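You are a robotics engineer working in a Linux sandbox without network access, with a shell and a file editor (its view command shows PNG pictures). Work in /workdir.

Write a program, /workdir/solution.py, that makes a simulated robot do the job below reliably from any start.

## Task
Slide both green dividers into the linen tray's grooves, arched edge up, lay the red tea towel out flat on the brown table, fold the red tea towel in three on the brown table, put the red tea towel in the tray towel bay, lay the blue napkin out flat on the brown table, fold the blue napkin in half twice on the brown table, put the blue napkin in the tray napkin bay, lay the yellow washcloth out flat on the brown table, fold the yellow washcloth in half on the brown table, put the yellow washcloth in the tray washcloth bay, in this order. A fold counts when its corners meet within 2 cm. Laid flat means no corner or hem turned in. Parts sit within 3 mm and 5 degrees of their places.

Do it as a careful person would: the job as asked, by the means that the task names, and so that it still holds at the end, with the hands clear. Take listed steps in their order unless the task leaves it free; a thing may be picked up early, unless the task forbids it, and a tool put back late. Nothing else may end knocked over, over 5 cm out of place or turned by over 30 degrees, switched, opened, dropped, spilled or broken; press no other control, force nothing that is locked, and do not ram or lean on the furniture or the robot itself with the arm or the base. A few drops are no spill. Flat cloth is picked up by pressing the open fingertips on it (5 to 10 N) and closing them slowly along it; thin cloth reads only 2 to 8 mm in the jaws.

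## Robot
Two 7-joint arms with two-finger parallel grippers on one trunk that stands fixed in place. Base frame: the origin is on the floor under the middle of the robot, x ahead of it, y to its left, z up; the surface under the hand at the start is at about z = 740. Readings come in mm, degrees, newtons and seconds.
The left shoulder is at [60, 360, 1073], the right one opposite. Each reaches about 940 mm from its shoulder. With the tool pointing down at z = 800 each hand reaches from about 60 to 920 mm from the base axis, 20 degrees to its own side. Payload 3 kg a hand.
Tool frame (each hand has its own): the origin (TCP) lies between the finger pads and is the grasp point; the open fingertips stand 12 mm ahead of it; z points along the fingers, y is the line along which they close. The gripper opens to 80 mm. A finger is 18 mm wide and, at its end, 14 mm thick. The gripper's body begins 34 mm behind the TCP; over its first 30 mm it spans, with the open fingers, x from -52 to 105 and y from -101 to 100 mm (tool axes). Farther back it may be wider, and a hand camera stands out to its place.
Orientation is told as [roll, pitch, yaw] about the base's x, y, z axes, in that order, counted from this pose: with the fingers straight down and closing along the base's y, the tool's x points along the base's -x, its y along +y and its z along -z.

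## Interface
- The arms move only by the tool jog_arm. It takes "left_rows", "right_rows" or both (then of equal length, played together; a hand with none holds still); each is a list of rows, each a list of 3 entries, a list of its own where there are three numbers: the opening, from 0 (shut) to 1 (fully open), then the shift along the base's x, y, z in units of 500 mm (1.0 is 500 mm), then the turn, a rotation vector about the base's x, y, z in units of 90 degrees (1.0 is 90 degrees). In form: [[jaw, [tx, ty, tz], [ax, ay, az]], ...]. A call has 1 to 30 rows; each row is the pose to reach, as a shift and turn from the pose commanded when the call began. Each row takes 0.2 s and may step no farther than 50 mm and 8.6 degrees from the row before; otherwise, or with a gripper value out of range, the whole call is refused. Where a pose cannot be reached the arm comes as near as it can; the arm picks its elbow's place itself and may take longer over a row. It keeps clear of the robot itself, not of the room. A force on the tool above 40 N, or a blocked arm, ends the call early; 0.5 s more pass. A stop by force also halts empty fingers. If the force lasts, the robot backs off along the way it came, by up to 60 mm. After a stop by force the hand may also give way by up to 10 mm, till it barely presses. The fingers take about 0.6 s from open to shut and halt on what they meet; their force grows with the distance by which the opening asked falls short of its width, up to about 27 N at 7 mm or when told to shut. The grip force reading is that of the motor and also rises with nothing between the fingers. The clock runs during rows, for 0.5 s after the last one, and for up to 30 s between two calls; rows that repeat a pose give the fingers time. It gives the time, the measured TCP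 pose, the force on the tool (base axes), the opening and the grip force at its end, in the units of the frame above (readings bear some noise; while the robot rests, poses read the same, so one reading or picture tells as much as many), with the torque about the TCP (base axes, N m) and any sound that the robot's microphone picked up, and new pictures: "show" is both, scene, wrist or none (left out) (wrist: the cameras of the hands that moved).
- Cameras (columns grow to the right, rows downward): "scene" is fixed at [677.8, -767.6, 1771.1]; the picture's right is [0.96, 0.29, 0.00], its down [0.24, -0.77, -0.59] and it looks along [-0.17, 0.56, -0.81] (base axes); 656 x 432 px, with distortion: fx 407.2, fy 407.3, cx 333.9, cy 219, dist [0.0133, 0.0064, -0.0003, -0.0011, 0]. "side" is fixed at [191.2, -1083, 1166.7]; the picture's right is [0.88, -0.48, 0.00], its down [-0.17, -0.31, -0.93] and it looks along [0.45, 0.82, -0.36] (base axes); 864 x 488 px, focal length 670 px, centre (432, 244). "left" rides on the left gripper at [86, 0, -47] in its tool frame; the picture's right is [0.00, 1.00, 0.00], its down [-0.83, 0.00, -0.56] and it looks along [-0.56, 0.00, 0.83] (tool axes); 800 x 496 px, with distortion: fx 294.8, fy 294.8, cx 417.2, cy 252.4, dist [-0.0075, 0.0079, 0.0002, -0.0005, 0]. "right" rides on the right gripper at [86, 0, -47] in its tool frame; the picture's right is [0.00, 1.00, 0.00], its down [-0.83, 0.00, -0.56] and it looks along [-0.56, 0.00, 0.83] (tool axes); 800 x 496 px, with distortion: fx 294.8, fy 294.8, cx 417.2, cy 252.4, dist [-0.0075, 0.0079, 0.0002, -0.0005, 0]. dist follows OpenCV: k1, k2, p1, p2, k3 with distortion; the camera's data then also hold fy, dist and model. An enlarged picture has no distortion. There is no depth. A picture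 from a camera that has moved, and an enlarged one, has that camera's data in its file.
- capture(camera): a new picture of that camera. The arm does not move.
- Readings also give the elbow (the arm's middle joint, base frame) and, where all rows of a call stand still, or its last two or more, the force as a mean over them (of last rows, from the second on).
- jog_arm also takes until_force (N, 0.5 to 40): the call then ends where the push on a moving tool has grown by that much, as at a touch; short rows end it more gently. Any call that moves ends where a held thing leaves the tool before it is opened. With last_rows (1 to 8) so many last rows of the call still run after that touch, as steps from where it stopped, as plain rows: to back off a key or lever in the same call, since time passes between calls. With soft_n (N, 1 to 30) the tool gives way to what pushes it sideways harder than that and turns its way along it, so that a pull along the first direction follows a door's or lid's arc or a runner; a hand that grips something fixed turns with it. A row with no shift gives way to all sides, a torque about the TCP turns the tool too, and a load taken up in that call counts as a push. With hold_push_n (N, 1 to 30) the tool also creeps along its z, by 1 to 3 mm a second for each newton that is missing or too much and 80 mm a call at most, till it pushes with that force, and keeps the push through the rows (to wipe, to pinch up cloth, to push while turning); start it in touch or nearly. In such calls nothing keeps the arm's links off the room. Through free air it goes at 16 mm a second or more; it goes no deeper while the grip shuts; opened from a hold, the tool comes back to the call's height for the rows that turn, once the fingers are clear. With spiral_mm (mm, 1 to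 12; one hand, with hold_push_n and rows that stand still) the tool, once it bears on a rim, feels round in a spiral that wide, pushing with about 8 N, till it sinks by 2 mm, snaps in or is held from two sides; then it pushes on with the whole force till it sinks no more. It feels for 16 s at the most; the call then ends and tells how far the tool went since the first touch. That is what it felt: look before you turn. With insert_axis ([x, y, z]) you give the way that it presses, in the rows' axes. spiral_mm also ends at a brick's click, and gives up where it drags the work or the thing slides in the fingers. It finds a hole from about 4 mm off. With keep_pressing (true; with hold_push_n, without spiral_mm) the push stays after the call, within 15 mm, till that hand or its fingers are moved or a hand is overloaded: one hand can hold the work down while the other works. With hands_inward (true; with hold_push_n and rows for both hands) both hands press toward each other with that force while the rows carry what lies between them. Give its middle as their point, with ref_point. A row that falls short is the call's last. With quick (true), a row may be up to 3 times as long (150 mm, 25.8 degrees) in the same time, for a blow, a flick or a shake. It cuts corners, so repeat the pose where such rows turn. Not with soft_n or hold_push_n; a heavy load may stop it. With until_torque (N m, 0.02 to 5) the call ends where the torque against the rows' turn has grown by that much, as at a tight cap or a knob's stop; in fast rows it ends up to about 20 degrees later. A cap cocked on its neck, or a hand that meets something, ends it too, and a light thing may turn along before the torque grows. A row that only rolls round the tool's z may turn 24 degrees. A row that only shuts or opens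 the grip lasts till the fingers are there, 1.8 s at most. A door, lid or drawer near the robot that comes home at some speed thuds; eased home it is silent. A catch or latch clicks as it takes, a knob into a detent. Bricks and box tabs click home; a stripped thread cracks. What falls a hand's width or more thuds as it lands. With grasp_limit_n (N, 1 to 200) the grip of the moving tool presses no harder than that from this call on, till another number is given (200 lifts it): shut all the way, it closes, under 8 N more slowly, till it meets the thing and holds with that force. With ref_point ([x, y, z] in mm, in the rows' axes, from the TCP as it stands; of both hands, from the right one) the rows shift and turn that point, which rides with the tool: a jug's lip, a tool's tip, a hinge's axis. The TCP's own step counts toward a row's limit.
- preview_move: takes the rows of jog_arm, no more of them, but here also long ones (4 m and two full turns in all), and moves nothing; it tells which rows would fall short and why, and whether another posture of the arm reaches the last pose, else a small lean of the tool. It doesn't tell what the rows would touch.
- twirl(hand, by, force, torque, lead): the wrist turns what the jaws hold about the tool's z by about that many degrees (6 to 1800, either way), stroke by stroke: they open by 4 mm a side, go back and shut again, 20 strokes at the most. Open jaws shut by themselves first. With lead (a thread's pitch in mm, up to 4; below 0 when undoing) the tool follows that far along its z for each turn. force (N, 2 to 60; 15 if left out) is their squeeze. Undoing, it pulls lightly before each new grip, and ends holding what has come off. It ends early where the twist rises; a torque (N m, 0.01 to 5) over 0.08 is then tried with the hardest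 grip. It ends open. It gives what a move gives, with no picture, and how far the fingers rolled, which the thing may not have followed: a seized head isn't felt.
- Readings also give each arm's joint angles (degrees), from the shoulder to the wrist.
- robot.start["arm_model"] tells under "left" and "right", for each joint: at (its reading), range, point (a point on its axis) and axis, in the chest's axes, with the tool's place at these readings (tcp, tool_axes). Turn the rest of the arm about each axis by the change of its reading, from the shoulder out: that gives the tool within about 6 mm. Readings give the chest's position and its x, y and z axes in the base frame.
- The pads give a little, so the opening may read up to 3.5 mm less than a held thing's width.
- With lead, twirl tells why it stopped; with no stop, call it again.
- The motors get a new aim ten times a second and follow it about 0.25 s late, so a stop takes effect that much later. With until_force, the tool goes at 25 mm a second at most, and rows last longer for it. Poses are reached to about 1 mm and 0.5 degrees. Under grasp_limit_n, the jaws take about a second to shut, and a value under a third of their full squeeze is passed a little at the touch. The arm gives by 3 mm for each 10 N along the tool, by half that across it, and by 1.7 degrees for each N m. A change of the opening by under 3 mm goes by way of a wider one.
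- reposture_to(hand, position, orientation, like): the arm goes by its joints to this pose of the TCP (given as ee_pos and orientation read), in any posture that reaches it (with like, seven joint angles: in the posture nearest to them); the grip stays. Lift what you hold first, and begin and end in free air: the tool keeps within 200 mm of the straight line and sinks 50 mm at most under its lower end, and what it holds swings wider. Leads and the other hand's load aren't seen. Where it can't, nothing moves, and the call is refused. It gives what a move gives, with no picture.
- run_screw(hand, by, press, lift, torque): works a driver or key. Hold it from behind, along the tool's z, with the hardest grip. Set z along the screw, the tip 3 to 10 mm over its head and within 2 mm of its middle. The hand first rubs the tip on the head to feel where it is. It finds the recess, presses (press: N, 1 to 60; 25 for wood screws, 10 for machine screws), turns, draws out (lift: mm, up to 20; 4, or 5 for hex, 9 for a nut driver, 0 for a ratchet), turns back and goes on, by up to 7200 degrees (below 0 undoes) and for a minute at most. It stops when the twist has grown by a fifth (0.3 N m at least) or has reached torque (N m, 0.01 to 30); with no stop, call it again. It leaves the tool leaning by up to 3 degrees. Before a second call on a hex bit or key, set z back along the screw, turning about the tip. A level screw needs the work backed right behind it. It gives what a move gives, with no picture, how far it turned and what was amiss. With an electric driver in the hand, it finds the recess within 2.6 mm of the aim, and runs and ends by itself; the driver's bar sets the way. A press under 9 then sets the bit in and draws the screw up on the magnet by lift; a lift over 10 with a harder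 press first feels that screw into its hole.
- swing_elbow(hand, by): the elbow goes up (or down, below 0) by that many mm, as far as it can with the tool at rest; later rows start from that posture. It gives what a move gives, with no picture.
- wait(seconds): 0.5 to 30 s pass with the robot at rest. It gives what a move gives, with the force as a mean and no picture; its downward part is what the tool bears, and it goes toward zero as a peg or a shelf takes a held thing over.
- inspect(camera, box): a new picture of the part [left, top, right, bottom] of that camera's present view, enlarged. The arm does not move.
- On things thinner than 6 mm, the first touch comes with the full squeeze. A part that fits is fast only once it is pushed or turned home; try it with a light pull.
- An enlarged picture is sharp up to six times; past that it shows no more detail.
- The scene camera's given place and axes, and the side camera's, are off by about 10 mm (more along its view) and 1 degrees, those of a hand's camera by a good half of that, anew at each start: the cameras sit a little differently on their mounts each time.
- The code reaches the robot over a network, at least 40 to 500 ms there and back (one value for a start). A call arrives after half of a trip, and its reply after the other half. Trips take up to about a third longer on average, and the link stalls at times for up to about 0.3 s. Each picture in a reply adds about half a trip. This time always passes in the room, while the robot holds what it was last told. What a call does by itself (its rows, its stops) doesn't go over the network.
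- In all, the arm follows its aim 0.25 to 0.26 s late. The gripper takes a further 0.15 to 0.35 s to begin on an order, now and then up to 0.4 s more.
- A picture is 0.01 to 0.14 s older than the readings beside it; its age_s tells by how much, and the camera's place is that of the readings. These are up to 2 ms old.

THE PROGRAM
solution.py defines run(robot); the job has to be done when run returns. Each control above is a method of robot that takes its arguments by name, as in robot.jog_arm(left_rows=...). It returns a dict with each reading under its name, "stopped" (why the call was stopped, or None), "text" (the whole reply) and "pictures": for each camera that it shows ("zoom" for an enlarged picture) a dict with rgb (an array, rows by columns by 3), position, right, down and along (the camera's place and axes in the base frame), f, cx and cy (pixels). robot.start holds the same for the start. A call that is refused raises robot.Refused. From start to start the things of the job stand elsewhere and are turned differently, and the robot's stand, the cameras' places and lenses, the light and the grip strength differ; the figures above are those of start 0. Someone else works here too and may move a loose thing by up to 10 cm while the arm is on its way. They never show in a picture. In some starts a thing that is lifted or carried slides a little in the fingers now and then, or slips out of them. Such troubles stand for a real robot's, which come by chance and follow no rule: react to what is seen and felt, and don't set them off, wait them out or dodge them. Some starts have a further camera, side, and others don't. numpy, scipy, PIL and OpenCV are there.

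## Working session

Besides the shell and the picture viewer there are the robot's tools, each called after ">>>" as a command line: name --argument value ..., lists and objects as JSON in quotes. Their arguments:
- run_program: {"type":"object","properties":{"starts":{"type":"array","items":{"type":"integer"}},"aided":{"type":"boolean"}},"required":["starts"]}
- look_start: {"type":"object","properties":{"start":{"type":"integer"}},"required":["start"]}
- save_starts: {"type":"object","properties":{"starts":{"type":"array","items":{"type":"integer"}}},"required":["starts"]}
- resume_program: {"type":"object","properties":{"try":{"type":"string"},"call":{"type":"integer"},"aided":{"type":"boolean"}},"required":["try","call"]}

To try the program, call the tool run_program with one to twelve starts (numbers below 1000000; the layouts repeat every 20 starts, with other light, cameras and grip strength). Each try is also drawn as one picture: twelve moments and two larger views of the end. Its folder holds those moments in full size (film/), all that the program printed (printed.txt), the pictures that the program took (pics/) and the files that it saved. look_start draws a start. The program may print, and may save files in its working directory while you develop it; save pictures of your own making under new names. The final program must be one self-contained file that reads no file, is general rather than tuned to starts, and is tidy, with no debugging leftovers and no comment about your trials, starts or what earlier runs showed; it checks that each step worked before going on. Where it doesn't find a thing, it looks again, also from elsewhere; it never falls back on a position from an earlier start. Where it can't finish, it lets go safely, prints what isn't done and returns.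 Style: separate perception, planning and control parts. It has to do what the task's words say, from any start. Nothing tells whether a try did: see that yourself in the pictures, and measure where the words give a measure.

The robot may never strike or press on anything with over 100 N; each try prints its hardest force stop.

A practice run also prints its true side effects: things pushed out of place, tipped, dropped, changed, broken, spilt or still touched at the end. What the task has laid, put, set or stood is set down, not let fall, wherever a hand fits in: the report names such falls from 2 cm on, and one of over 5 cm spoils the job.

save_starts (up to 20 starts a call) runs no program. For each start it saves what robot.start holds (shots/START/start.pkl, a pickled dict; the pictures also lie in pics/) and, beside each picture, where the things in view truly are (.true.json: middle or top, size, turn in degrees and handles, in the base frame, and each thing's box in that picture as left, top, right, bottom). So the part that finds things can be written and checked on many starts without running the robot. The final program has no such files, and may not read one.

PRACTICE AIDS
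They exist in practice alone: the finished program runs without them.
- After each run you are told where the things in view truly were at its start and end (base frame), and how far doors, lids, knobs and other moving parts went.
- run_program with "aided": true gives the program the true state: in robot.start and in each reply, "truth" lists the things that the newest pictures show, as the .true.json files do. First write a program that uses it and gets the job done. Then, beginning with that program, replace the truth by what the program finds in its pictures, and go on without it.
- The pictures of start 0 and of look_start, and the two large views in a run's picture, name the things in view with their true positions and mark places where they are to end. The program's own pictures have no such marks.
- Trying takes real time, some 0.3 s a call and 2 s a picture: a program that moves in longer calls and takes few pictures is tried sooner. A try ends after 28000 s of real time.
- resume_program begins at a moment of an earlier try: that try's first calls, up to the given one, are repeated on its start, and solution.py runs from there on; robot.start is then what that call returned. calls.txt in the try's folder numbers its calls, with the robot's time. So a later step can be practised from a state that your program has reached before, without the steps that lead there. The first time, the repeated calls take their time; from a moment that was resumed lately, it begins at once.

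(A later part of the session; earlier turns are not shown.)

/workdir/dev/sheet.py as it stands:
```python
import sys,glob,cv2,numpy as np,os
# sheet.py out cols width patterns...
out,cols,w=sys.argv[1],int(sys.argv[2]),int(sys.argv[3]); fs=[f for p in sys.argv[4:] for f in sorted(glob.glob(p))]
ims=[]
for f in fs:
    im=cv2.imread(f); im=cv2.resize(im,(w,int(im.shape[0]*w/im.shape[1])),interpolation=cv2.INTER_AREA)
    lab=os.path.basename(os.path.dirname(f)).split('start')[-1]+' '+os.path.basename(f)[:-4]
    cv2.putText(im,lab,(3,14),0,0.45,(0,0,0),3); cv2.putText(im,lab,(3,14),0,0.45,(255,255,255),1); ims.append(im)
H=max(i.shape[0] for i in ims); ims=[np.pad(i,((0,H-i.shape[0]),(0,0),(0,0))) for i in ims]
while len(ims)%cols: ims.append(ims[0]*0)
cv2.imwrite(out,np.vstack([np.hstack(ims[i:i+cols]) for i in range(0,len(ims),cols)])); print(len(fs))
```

View /workdir/v/a.png

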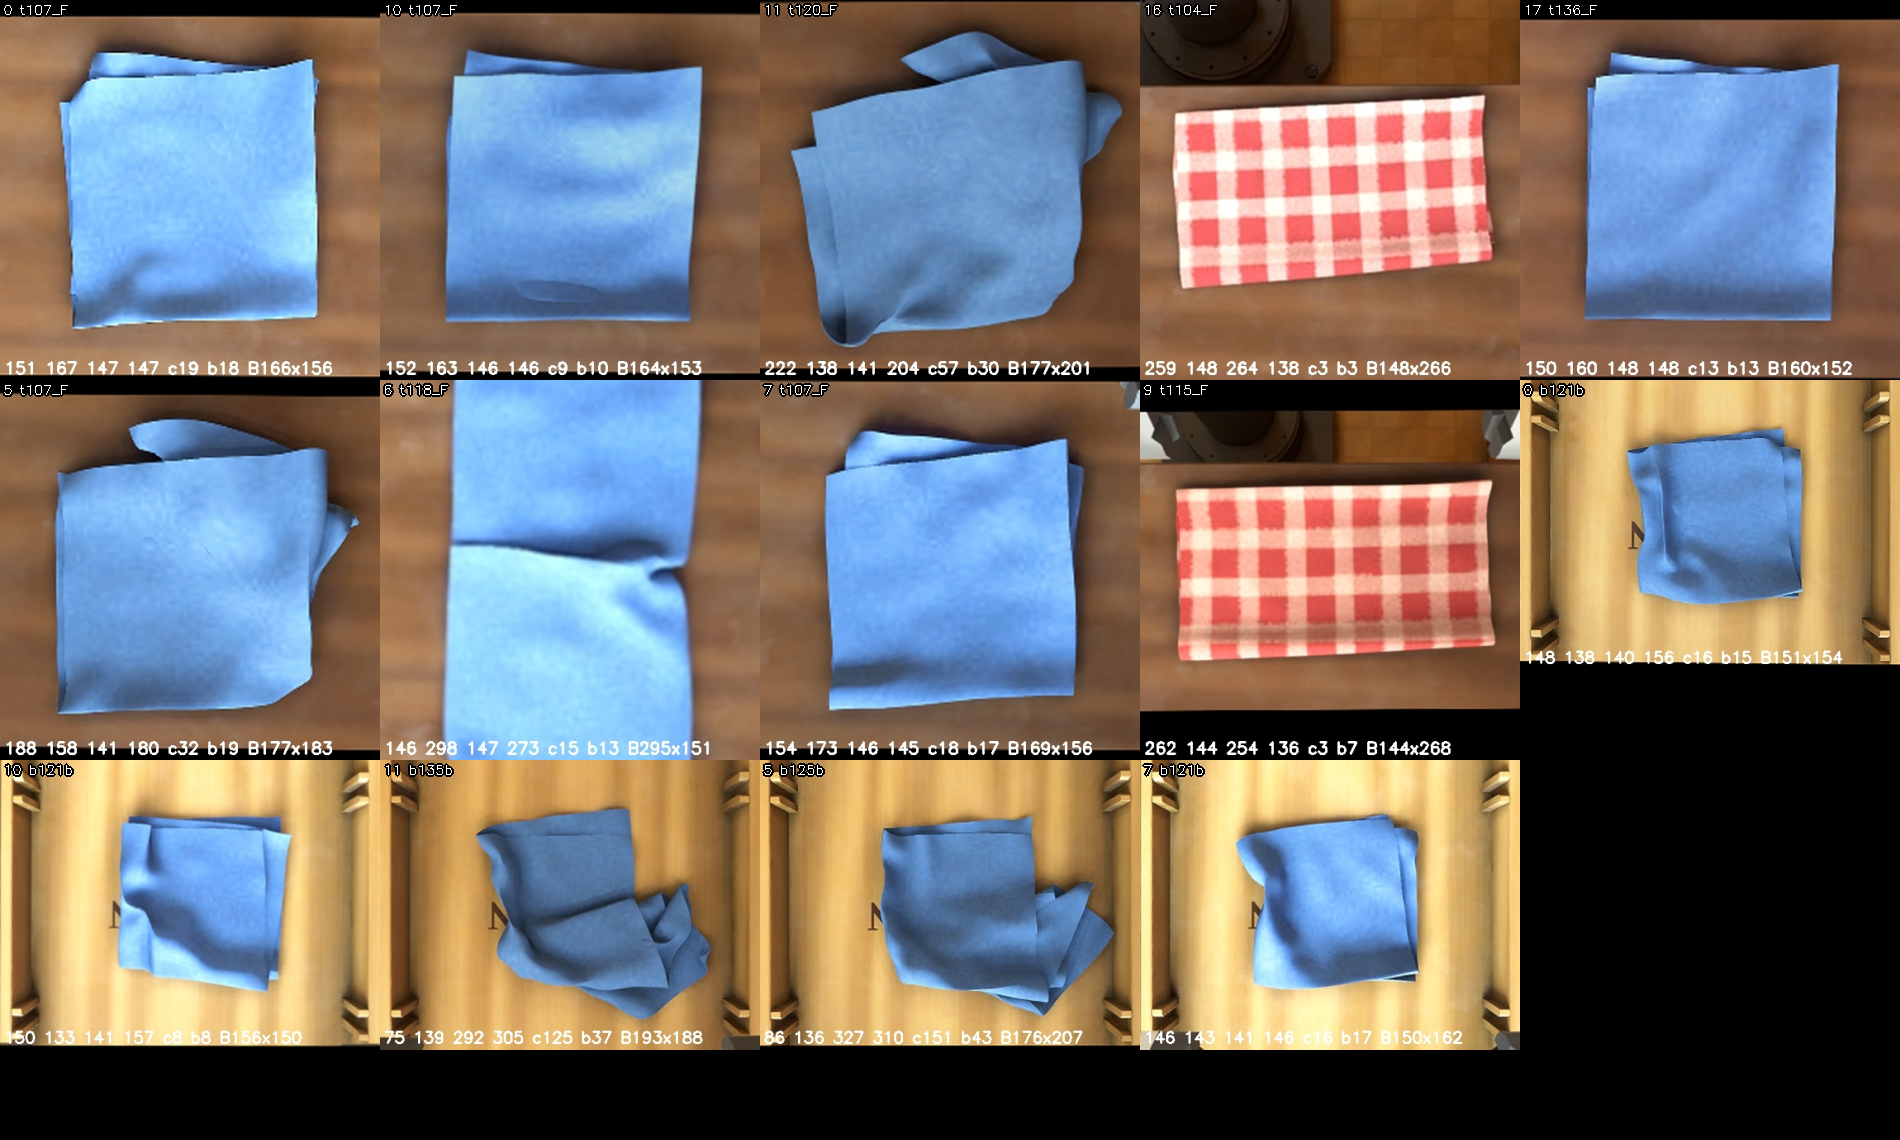

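```bash
cd /workdir; F=""; for s in 0 17 10 7 5 11 6; do d=runs/030_start$s; F="$F $(ls $d/f*_r.jpg | head -4) $(ls $d/c*F_r.jpg)"; done; python3 dev/sheet.py v/a.png 5 384 $F; python3 dev/sheet.py v/b.png 3 620 runs/030_start{0,10,7}/c*bay_r.jpg runs/030_start{9,16}/c*F_r.jpg runs/030_start{9,16}/f*dralaid*.jpg runs/030_start{0,10,7}/f*layleg*.jpg; tail -14 runs/030_start16/log.txt | cut -c1-250; grep -h -B3 "force.*limit\|limit.*force" runs/030_start{4,15}/log.txt | cut -c1-480
```

```text
33
15
[103] top_look<EXP t=319.3  r:[350.3,219.3,984.4][0.0,32.2,-179.7] F[ 0.5 -0.4 -0.4] w79.6 g0.1 J[66,18,3,111,-44,47,-82] E[128,-198,1347]
[104] inspect top_look<EXP
NOTE top F 259 148 264 138 c3 b3 B148x266
[105] fly<peek t=322.5 hand posi orie like  l:[330.3,469.7,1119.8][0.0,0.2,-89.9] F[1.  0.9 0.3] w79.9 g0.0 J[-24,-50,1,154,1,76,-113] E[-114,284,1339] r:[387.0,40.3,864.0][0.2,-12.1,89.8] F[-0.2 -0.6  0.8] w79.6 g0.1 J[49,13,2,140,22,19,-59] E[159,-
[106] peek<close_look t=323.7  r:[386.9,41.2,864.0][-0.1,-12.0,90.2] F[-0.5  0.4  0.1] w79.6 g0.0 J[49,13,2,140,22,19,-59] E[159,-243,1362]
[107] inspect peek<close_look
[108] fly<view_tray t=327.6 hand posi orie like  l:[330.1,469.8,1119.8][0.0,0.2,-89.9] F[-0.1  0.   0.1] w79.9 g0.1 J[-24,-50,1,154,1,76,-113] E[-114,284,1339] r:[470.6,-479.3,999.5][0.2,32.0,0.5] F[-0.6 -1.4 -0.1] w79.6 g0.1 J[-8,3,-5,123,-7,85,-11]
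[109] view_tray<look_in_bay t=328.8  r:[469.9,-480.5,999.2][-0.4,31.8,-0.3] F[-0.3 -0.2  0.4] w79.6 g0.0 J[-8,3,-5,124,-7,84,-10] E[156,-384,1386]
[110] inspect view_tray<look_in_bay
    TRAY (array([ 624.4, -479.2]), np.float64(0.21))
NOTE BAY red None [ 624.4 -479.2] 0.2
[111] fly<peek t=333.2 hand posi orie like  l:[330.2,469.8,1119.9][0.0,0.2,-89.9] F[-0.5 -0.4  0.2] w79.9 g0.1 J[-24,-50,1,154,1,76,-113] E[-114,284,1339] r:[433.3,-337.2,889.0][0.0,4.0,-90.1] F[-0.7 -0.2  0. ] w79.6 g0.0 J[-2,-9,5,161,10,28,84] E[93
[112] peek<EXP t=334.4  r:[432.5,-338.2,888.9][0.0,3.9,-90.1] F[ 0.1  0.  -0.3] w79.6 g0.0 J[3,-9,0,161,9,28,85] E[97,-358,1398]
[113] inspect peek<EXP
[44] fly<<genexpr> t=133.7 hand posi orie like  l:[381.4,322.1,884.0][0.0,-8.1,-172.7] F[ 0.7  0.1 -0.7] w79.9 g0.0 J[9,-13,-3,164,2,36,-168] E[69,364,1402] r:[371.3,-20.3,882.8][0.1,0.1,41.9] F[ 0.6 -0.8  0.4] w79.7 g0.1 J[39,5,8,145,-1,30,6] E[139,-280,1380]
[45] preview_move can_move<can_spread
[46] pinch<spread t=136.2  l:[378.3,297.3,762.1][-0.2,-7.9,-172.2] F[0.2 0.3 0. ] w39.7 g0.0 J[11,15,1,162,12,11,-172] E[218,323,1360] r:[386.6,10.2,763.2][0.1,-0.1,42.0] F[-0.9 -0.3  0.5] w40.2 g0.1 J[47,27,1,136,-2,16,8] E[210,-200,1315]
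[47] press<pinch t=139.2 hold inse STOP in row 9 (left hand): the force on the tool passed its limit at 40 N (the readings are from  l:[379.3,292.4,754.6][0.4,-8.0,-172.9] F[-0.6 -0.1  4. ] w29.7 g0.0 J[10,17,3,161,13,10,-173] E[227,327,1353] r:[383.6,14.0,754.4][0.2,-0.3,42.1] F[-0.9  0.8  0. ] w29.5 g0.0 J[47,29,1,136,-2,15,8] E[210,-194,1312]
--
[82] carry<spread t=245.2  l:[401.8,319.0,1178.0][0.0,-0.7,-88.9] F[ 0.2 -6.2 -0.3] w3.3 g23.8 J[-35,-47,30,138,22,86,-105] E[-64,221,1340] r:[399.2,116.6,1179.7][-0.2,0.0,91.2] F[ 0.3  6.2 -0.9] w2.2 g23.9 J[35,4,20,98,-2,78,-36] E[126,-279,1382]
[83] carry<spread t=252.0  l:[741.3,315.7,759.6][-0.2,0.0,-88.9] F[-1.6 -2.9  5.4] w3.6 g24.2 J[-27,58,36,90,-43,47,-62] E[351,452,1185] r:[739.4,116.0,759.0][-15.3,-9.6,92.4] F[-0.2  2.1  0.7] w2.2 g23.6 J[29,72,10,55,-15,36,-50] E[338,-187,1093]
[84] let_go<spread t=254.7  l:[741.3,314.9,760.9][-0.3,0.0,-88.9] F[ 0.2  0.  -0.3] w24.5 g0.0 J[-27,58,36,90,-43,47,-62] E[351,452,1185] r:[740.6,114.8,760.2][-15.2,-9.7,92.3] F[2.  1.2 4.5] w24.1 g0.1 J[29,72,10,55,-15,36,-50] E[338,-192,1091]
[85] let_go<spread t=256.0 STOP in row 4 (right hand): the force on the tool passed its limit at 40 N (the readings are from l:[760.0,315.7,757.4][-0.3,0.0,-89.0] F[-0.1 -0.4 -0.9] w24.5 g0.0 J[-25,60,35,85,-42,49,-64] E[361,446,1172] r:[762.4,113.0,763.1][-21.1,-12.9,93.2] F[0.1 0.4 2.6] w24.5 g0.0 J[28,74,9,54,-15,28,-50] E[342,-191,1084]
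```

View /workdir/v/a.png

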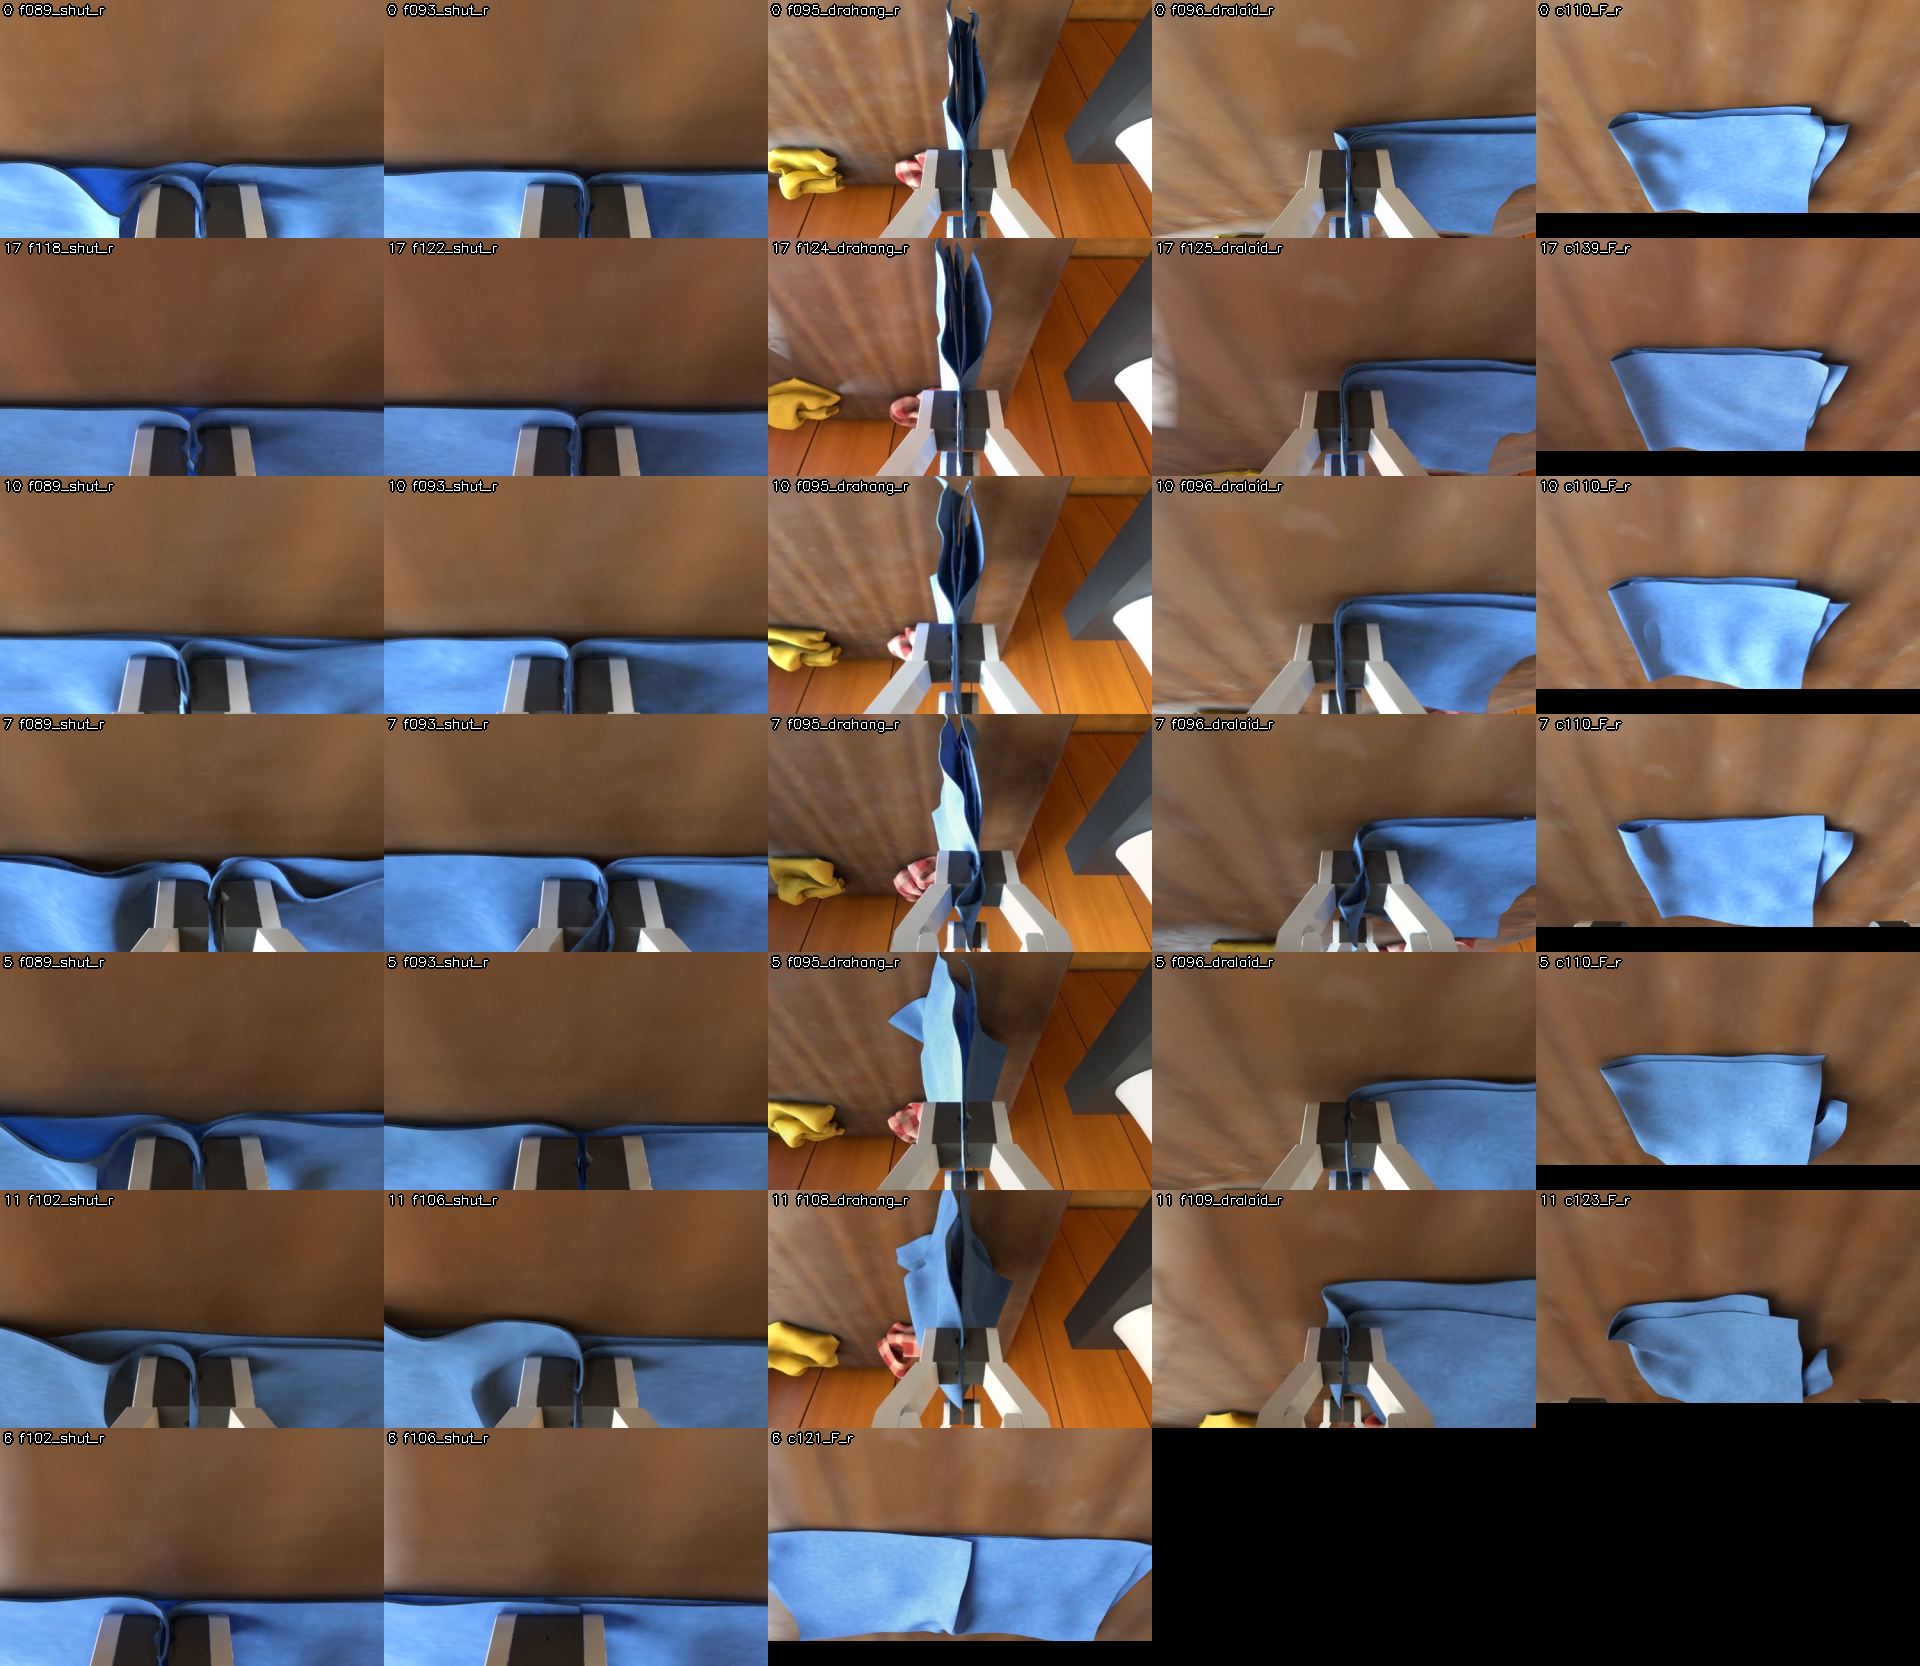

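View /workdir/v/b.png

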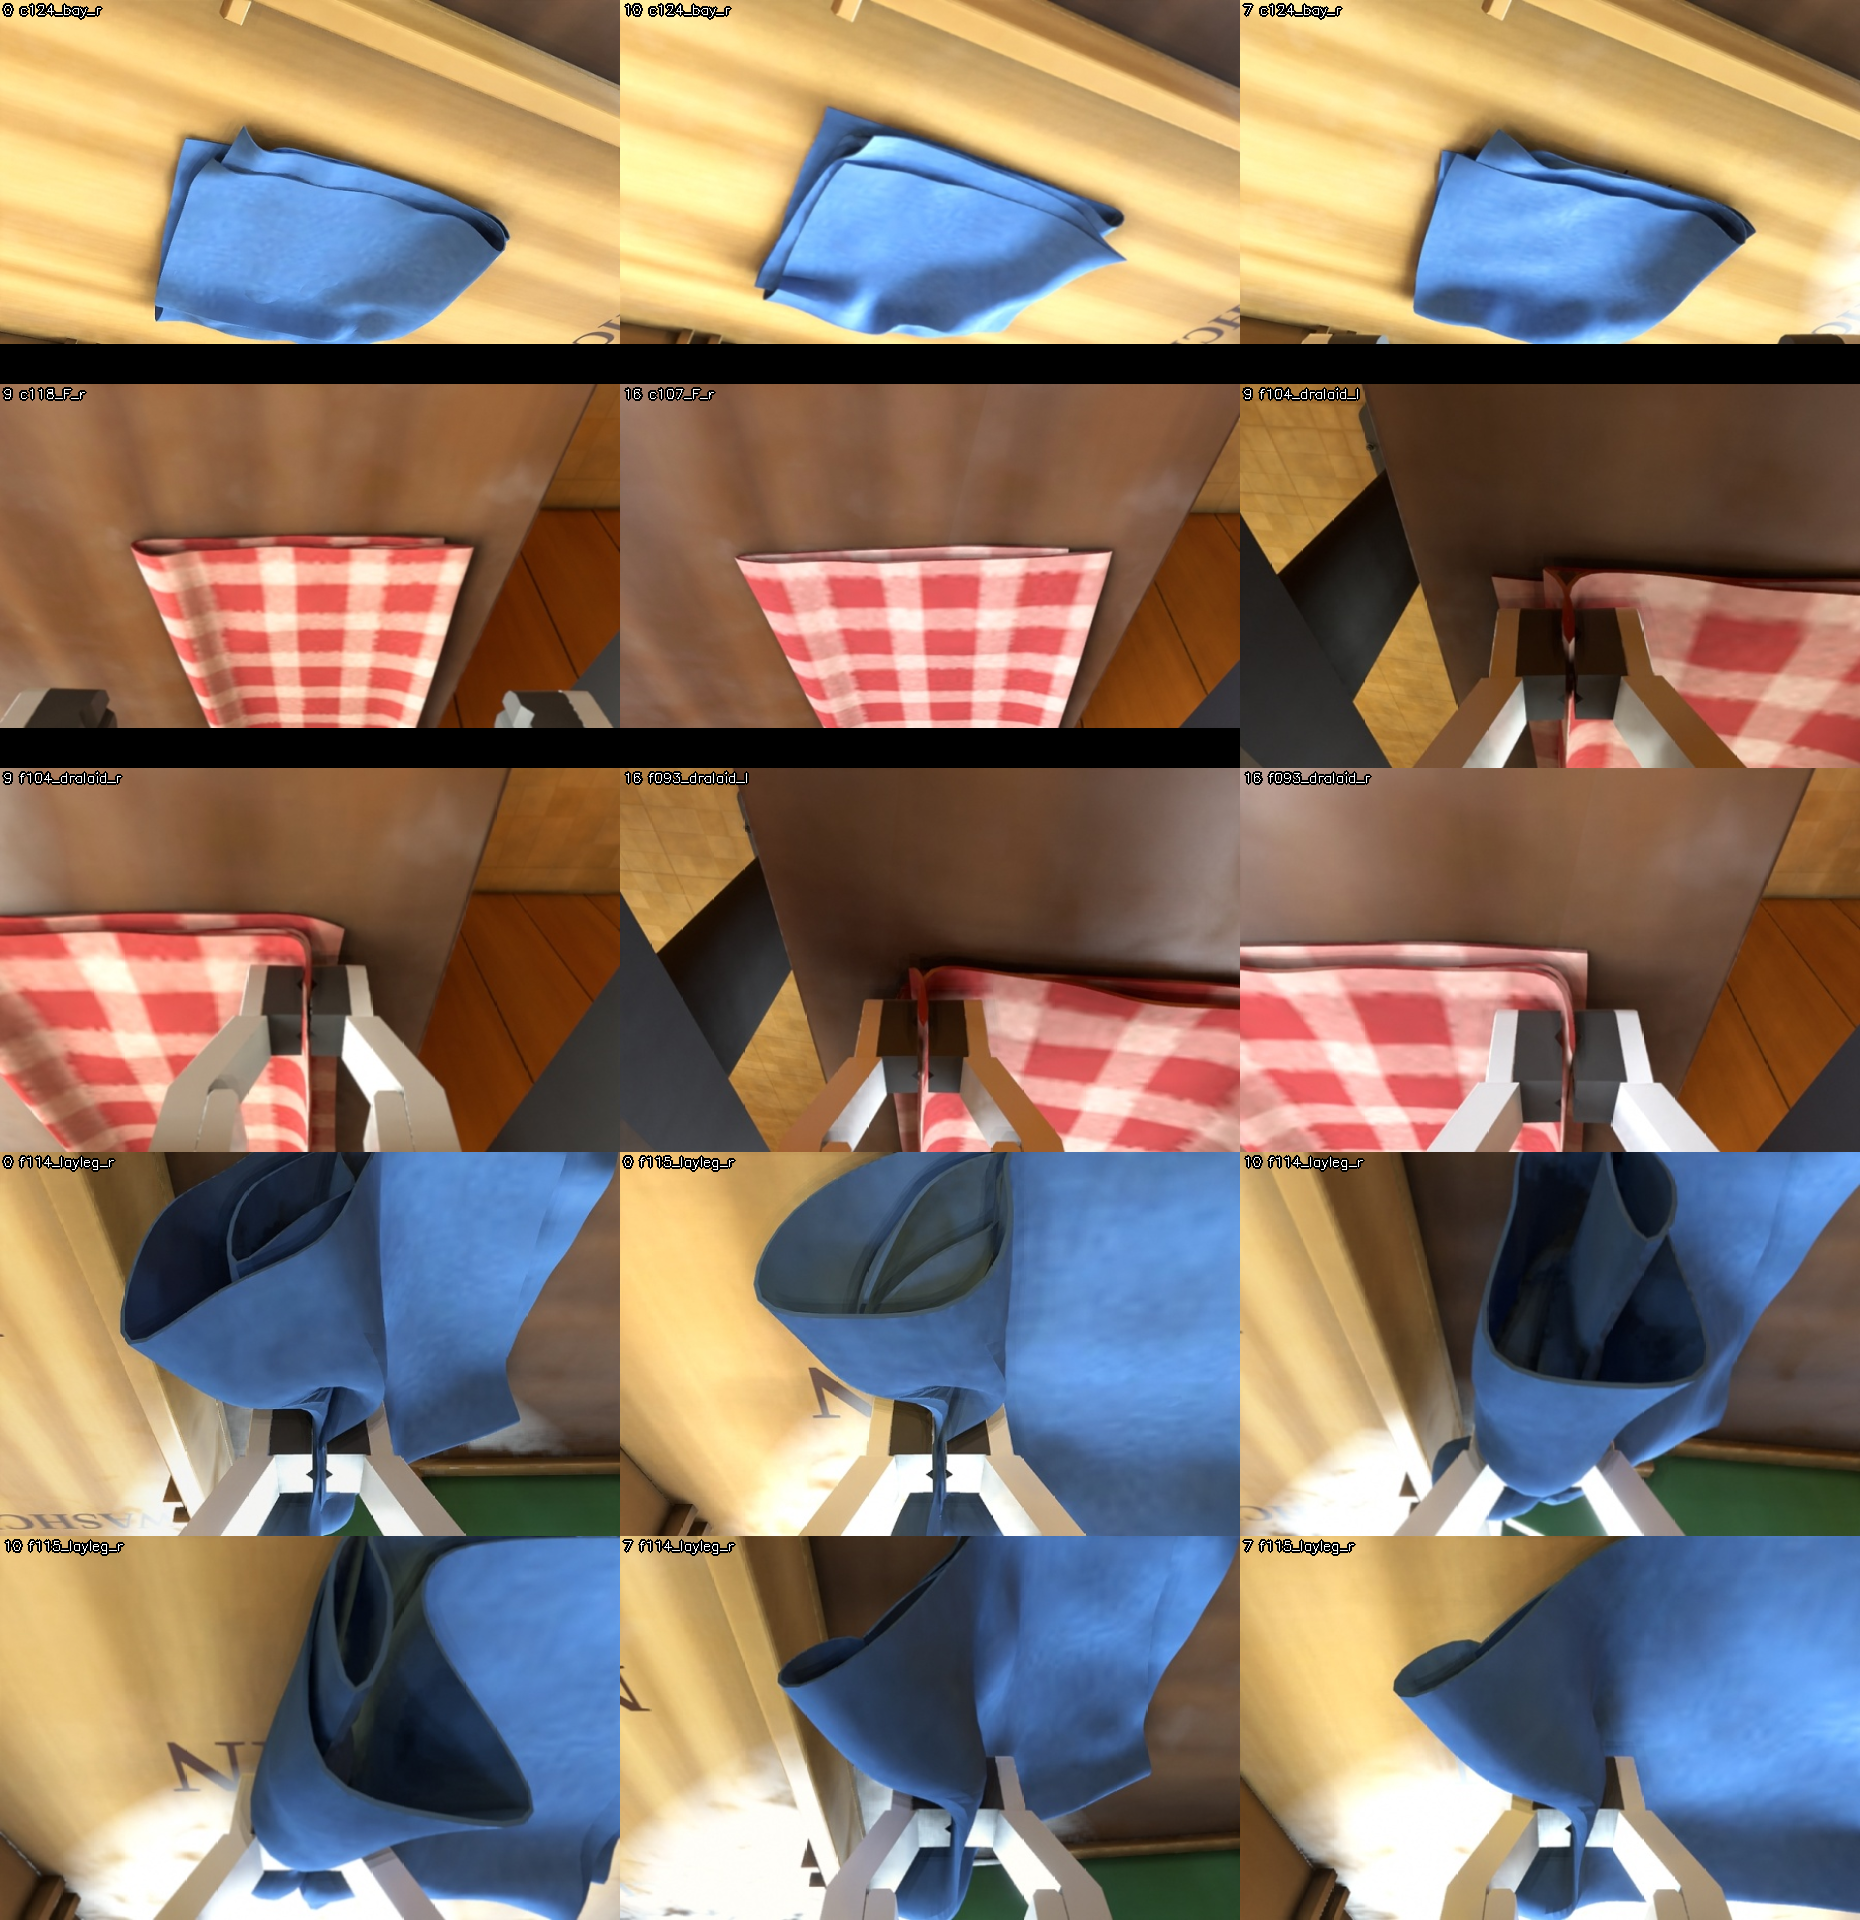

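```bash
cd /workdir; python3 dev/sheet.py v/a.png 8 240 $(ls runs/030_start1/o*r.jpg | tail -8) $(ls runs/030_start15/o*r.jpg | tail -8) runs/030_start15/o010b.jpg $(ls runs/030_start4/o*b.jpg | tail -8) runs/030_start4/o010r.jpg $(ls runs/030_start9/o*r.jpg | tail -8) runs/030_start9/o010b.jpg $(ls runs/030_start17/o*b.jpg | head -8); grep -B4 "PINCH spread False None" runs/030_start9/log.txt | cut -c1-400; grep -B2 -A3 "force.*limit" runs/030_start4/calls.txt | cut -c1-400 | head
```

```text
40
[75] pinch<spread t=211.7  l:[346.6,26.5,807.9][-0.1,0.2,-2.7] F[0.8 0.1 0.4] w40.0 g0.1 J[50,15,-1,148,1,17,46] E[164,234,1360] r:[576.8,15.0,803.0][-0.1,0.0,177.2] F[-0.1  0.3  1.1] w39.9 g0.0 J[35,38,1,106,-1,36,-141] E[272,-210,1273] left hand out of reach, approached as far as the arm canrow 3 (row 3: the arm would meet the other arm; short by 4.0 mm and 0.0 degrees)
[76] let_go<pinch t=213.5  l:[346.6,26.7,807.9][-0.1,0.1,-2.7] F[ 0.4  0.  -0.9] w34.1 g0.0 J[50,15,-1,148,1,17,46] E[164,237,1358] r:[577.2,14.7,802.8][0.0,-0.1,177.7] F[-0.9 -0.5 -0.3] w34.1 g0.1 J[35,38,1,106,-1,36,-141] E[272,-210,1273]
[77] let_go<pinch t=214.9  l:[346.0,27.4,833.0][-0.1,0.0,-2.7] F[ 1.2 -0.7 -0.3] w34.1 g0.1 J[51,10,-1,149,1,21,46] E[150,254,1369] r:[578.0,15.6,827.8][0.0,-0.1,177.7] F[-0.3 -0.2 -0.8] w34.1 g0.1 J[35,35,1,107,-1,38,-141] E[261,-216,1284]
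[78] let_go<pinch t=216.1  l:[344.8,26.6,873.8][-0.1,0.0,-2.7] F[ 0.8 -0.2 -0.1] w34.1 g0.0 J[50,3,-1,149,0,27,46] E[122,287,1386] r:[577.5,13.9,895.0][-0.1,0.1,177.2] F[ 0.7 -0.2 -0.2] w34.1 g0.1 J[34,28,2,107,-1,45,-140] E[239,-235,1314] left hand out of reach, approached as far as the arm canrow 2 (row 2: the arm would meet the other arm; short by 27.0 mm and 0.0 degrees)
   PINCH spread False None
```

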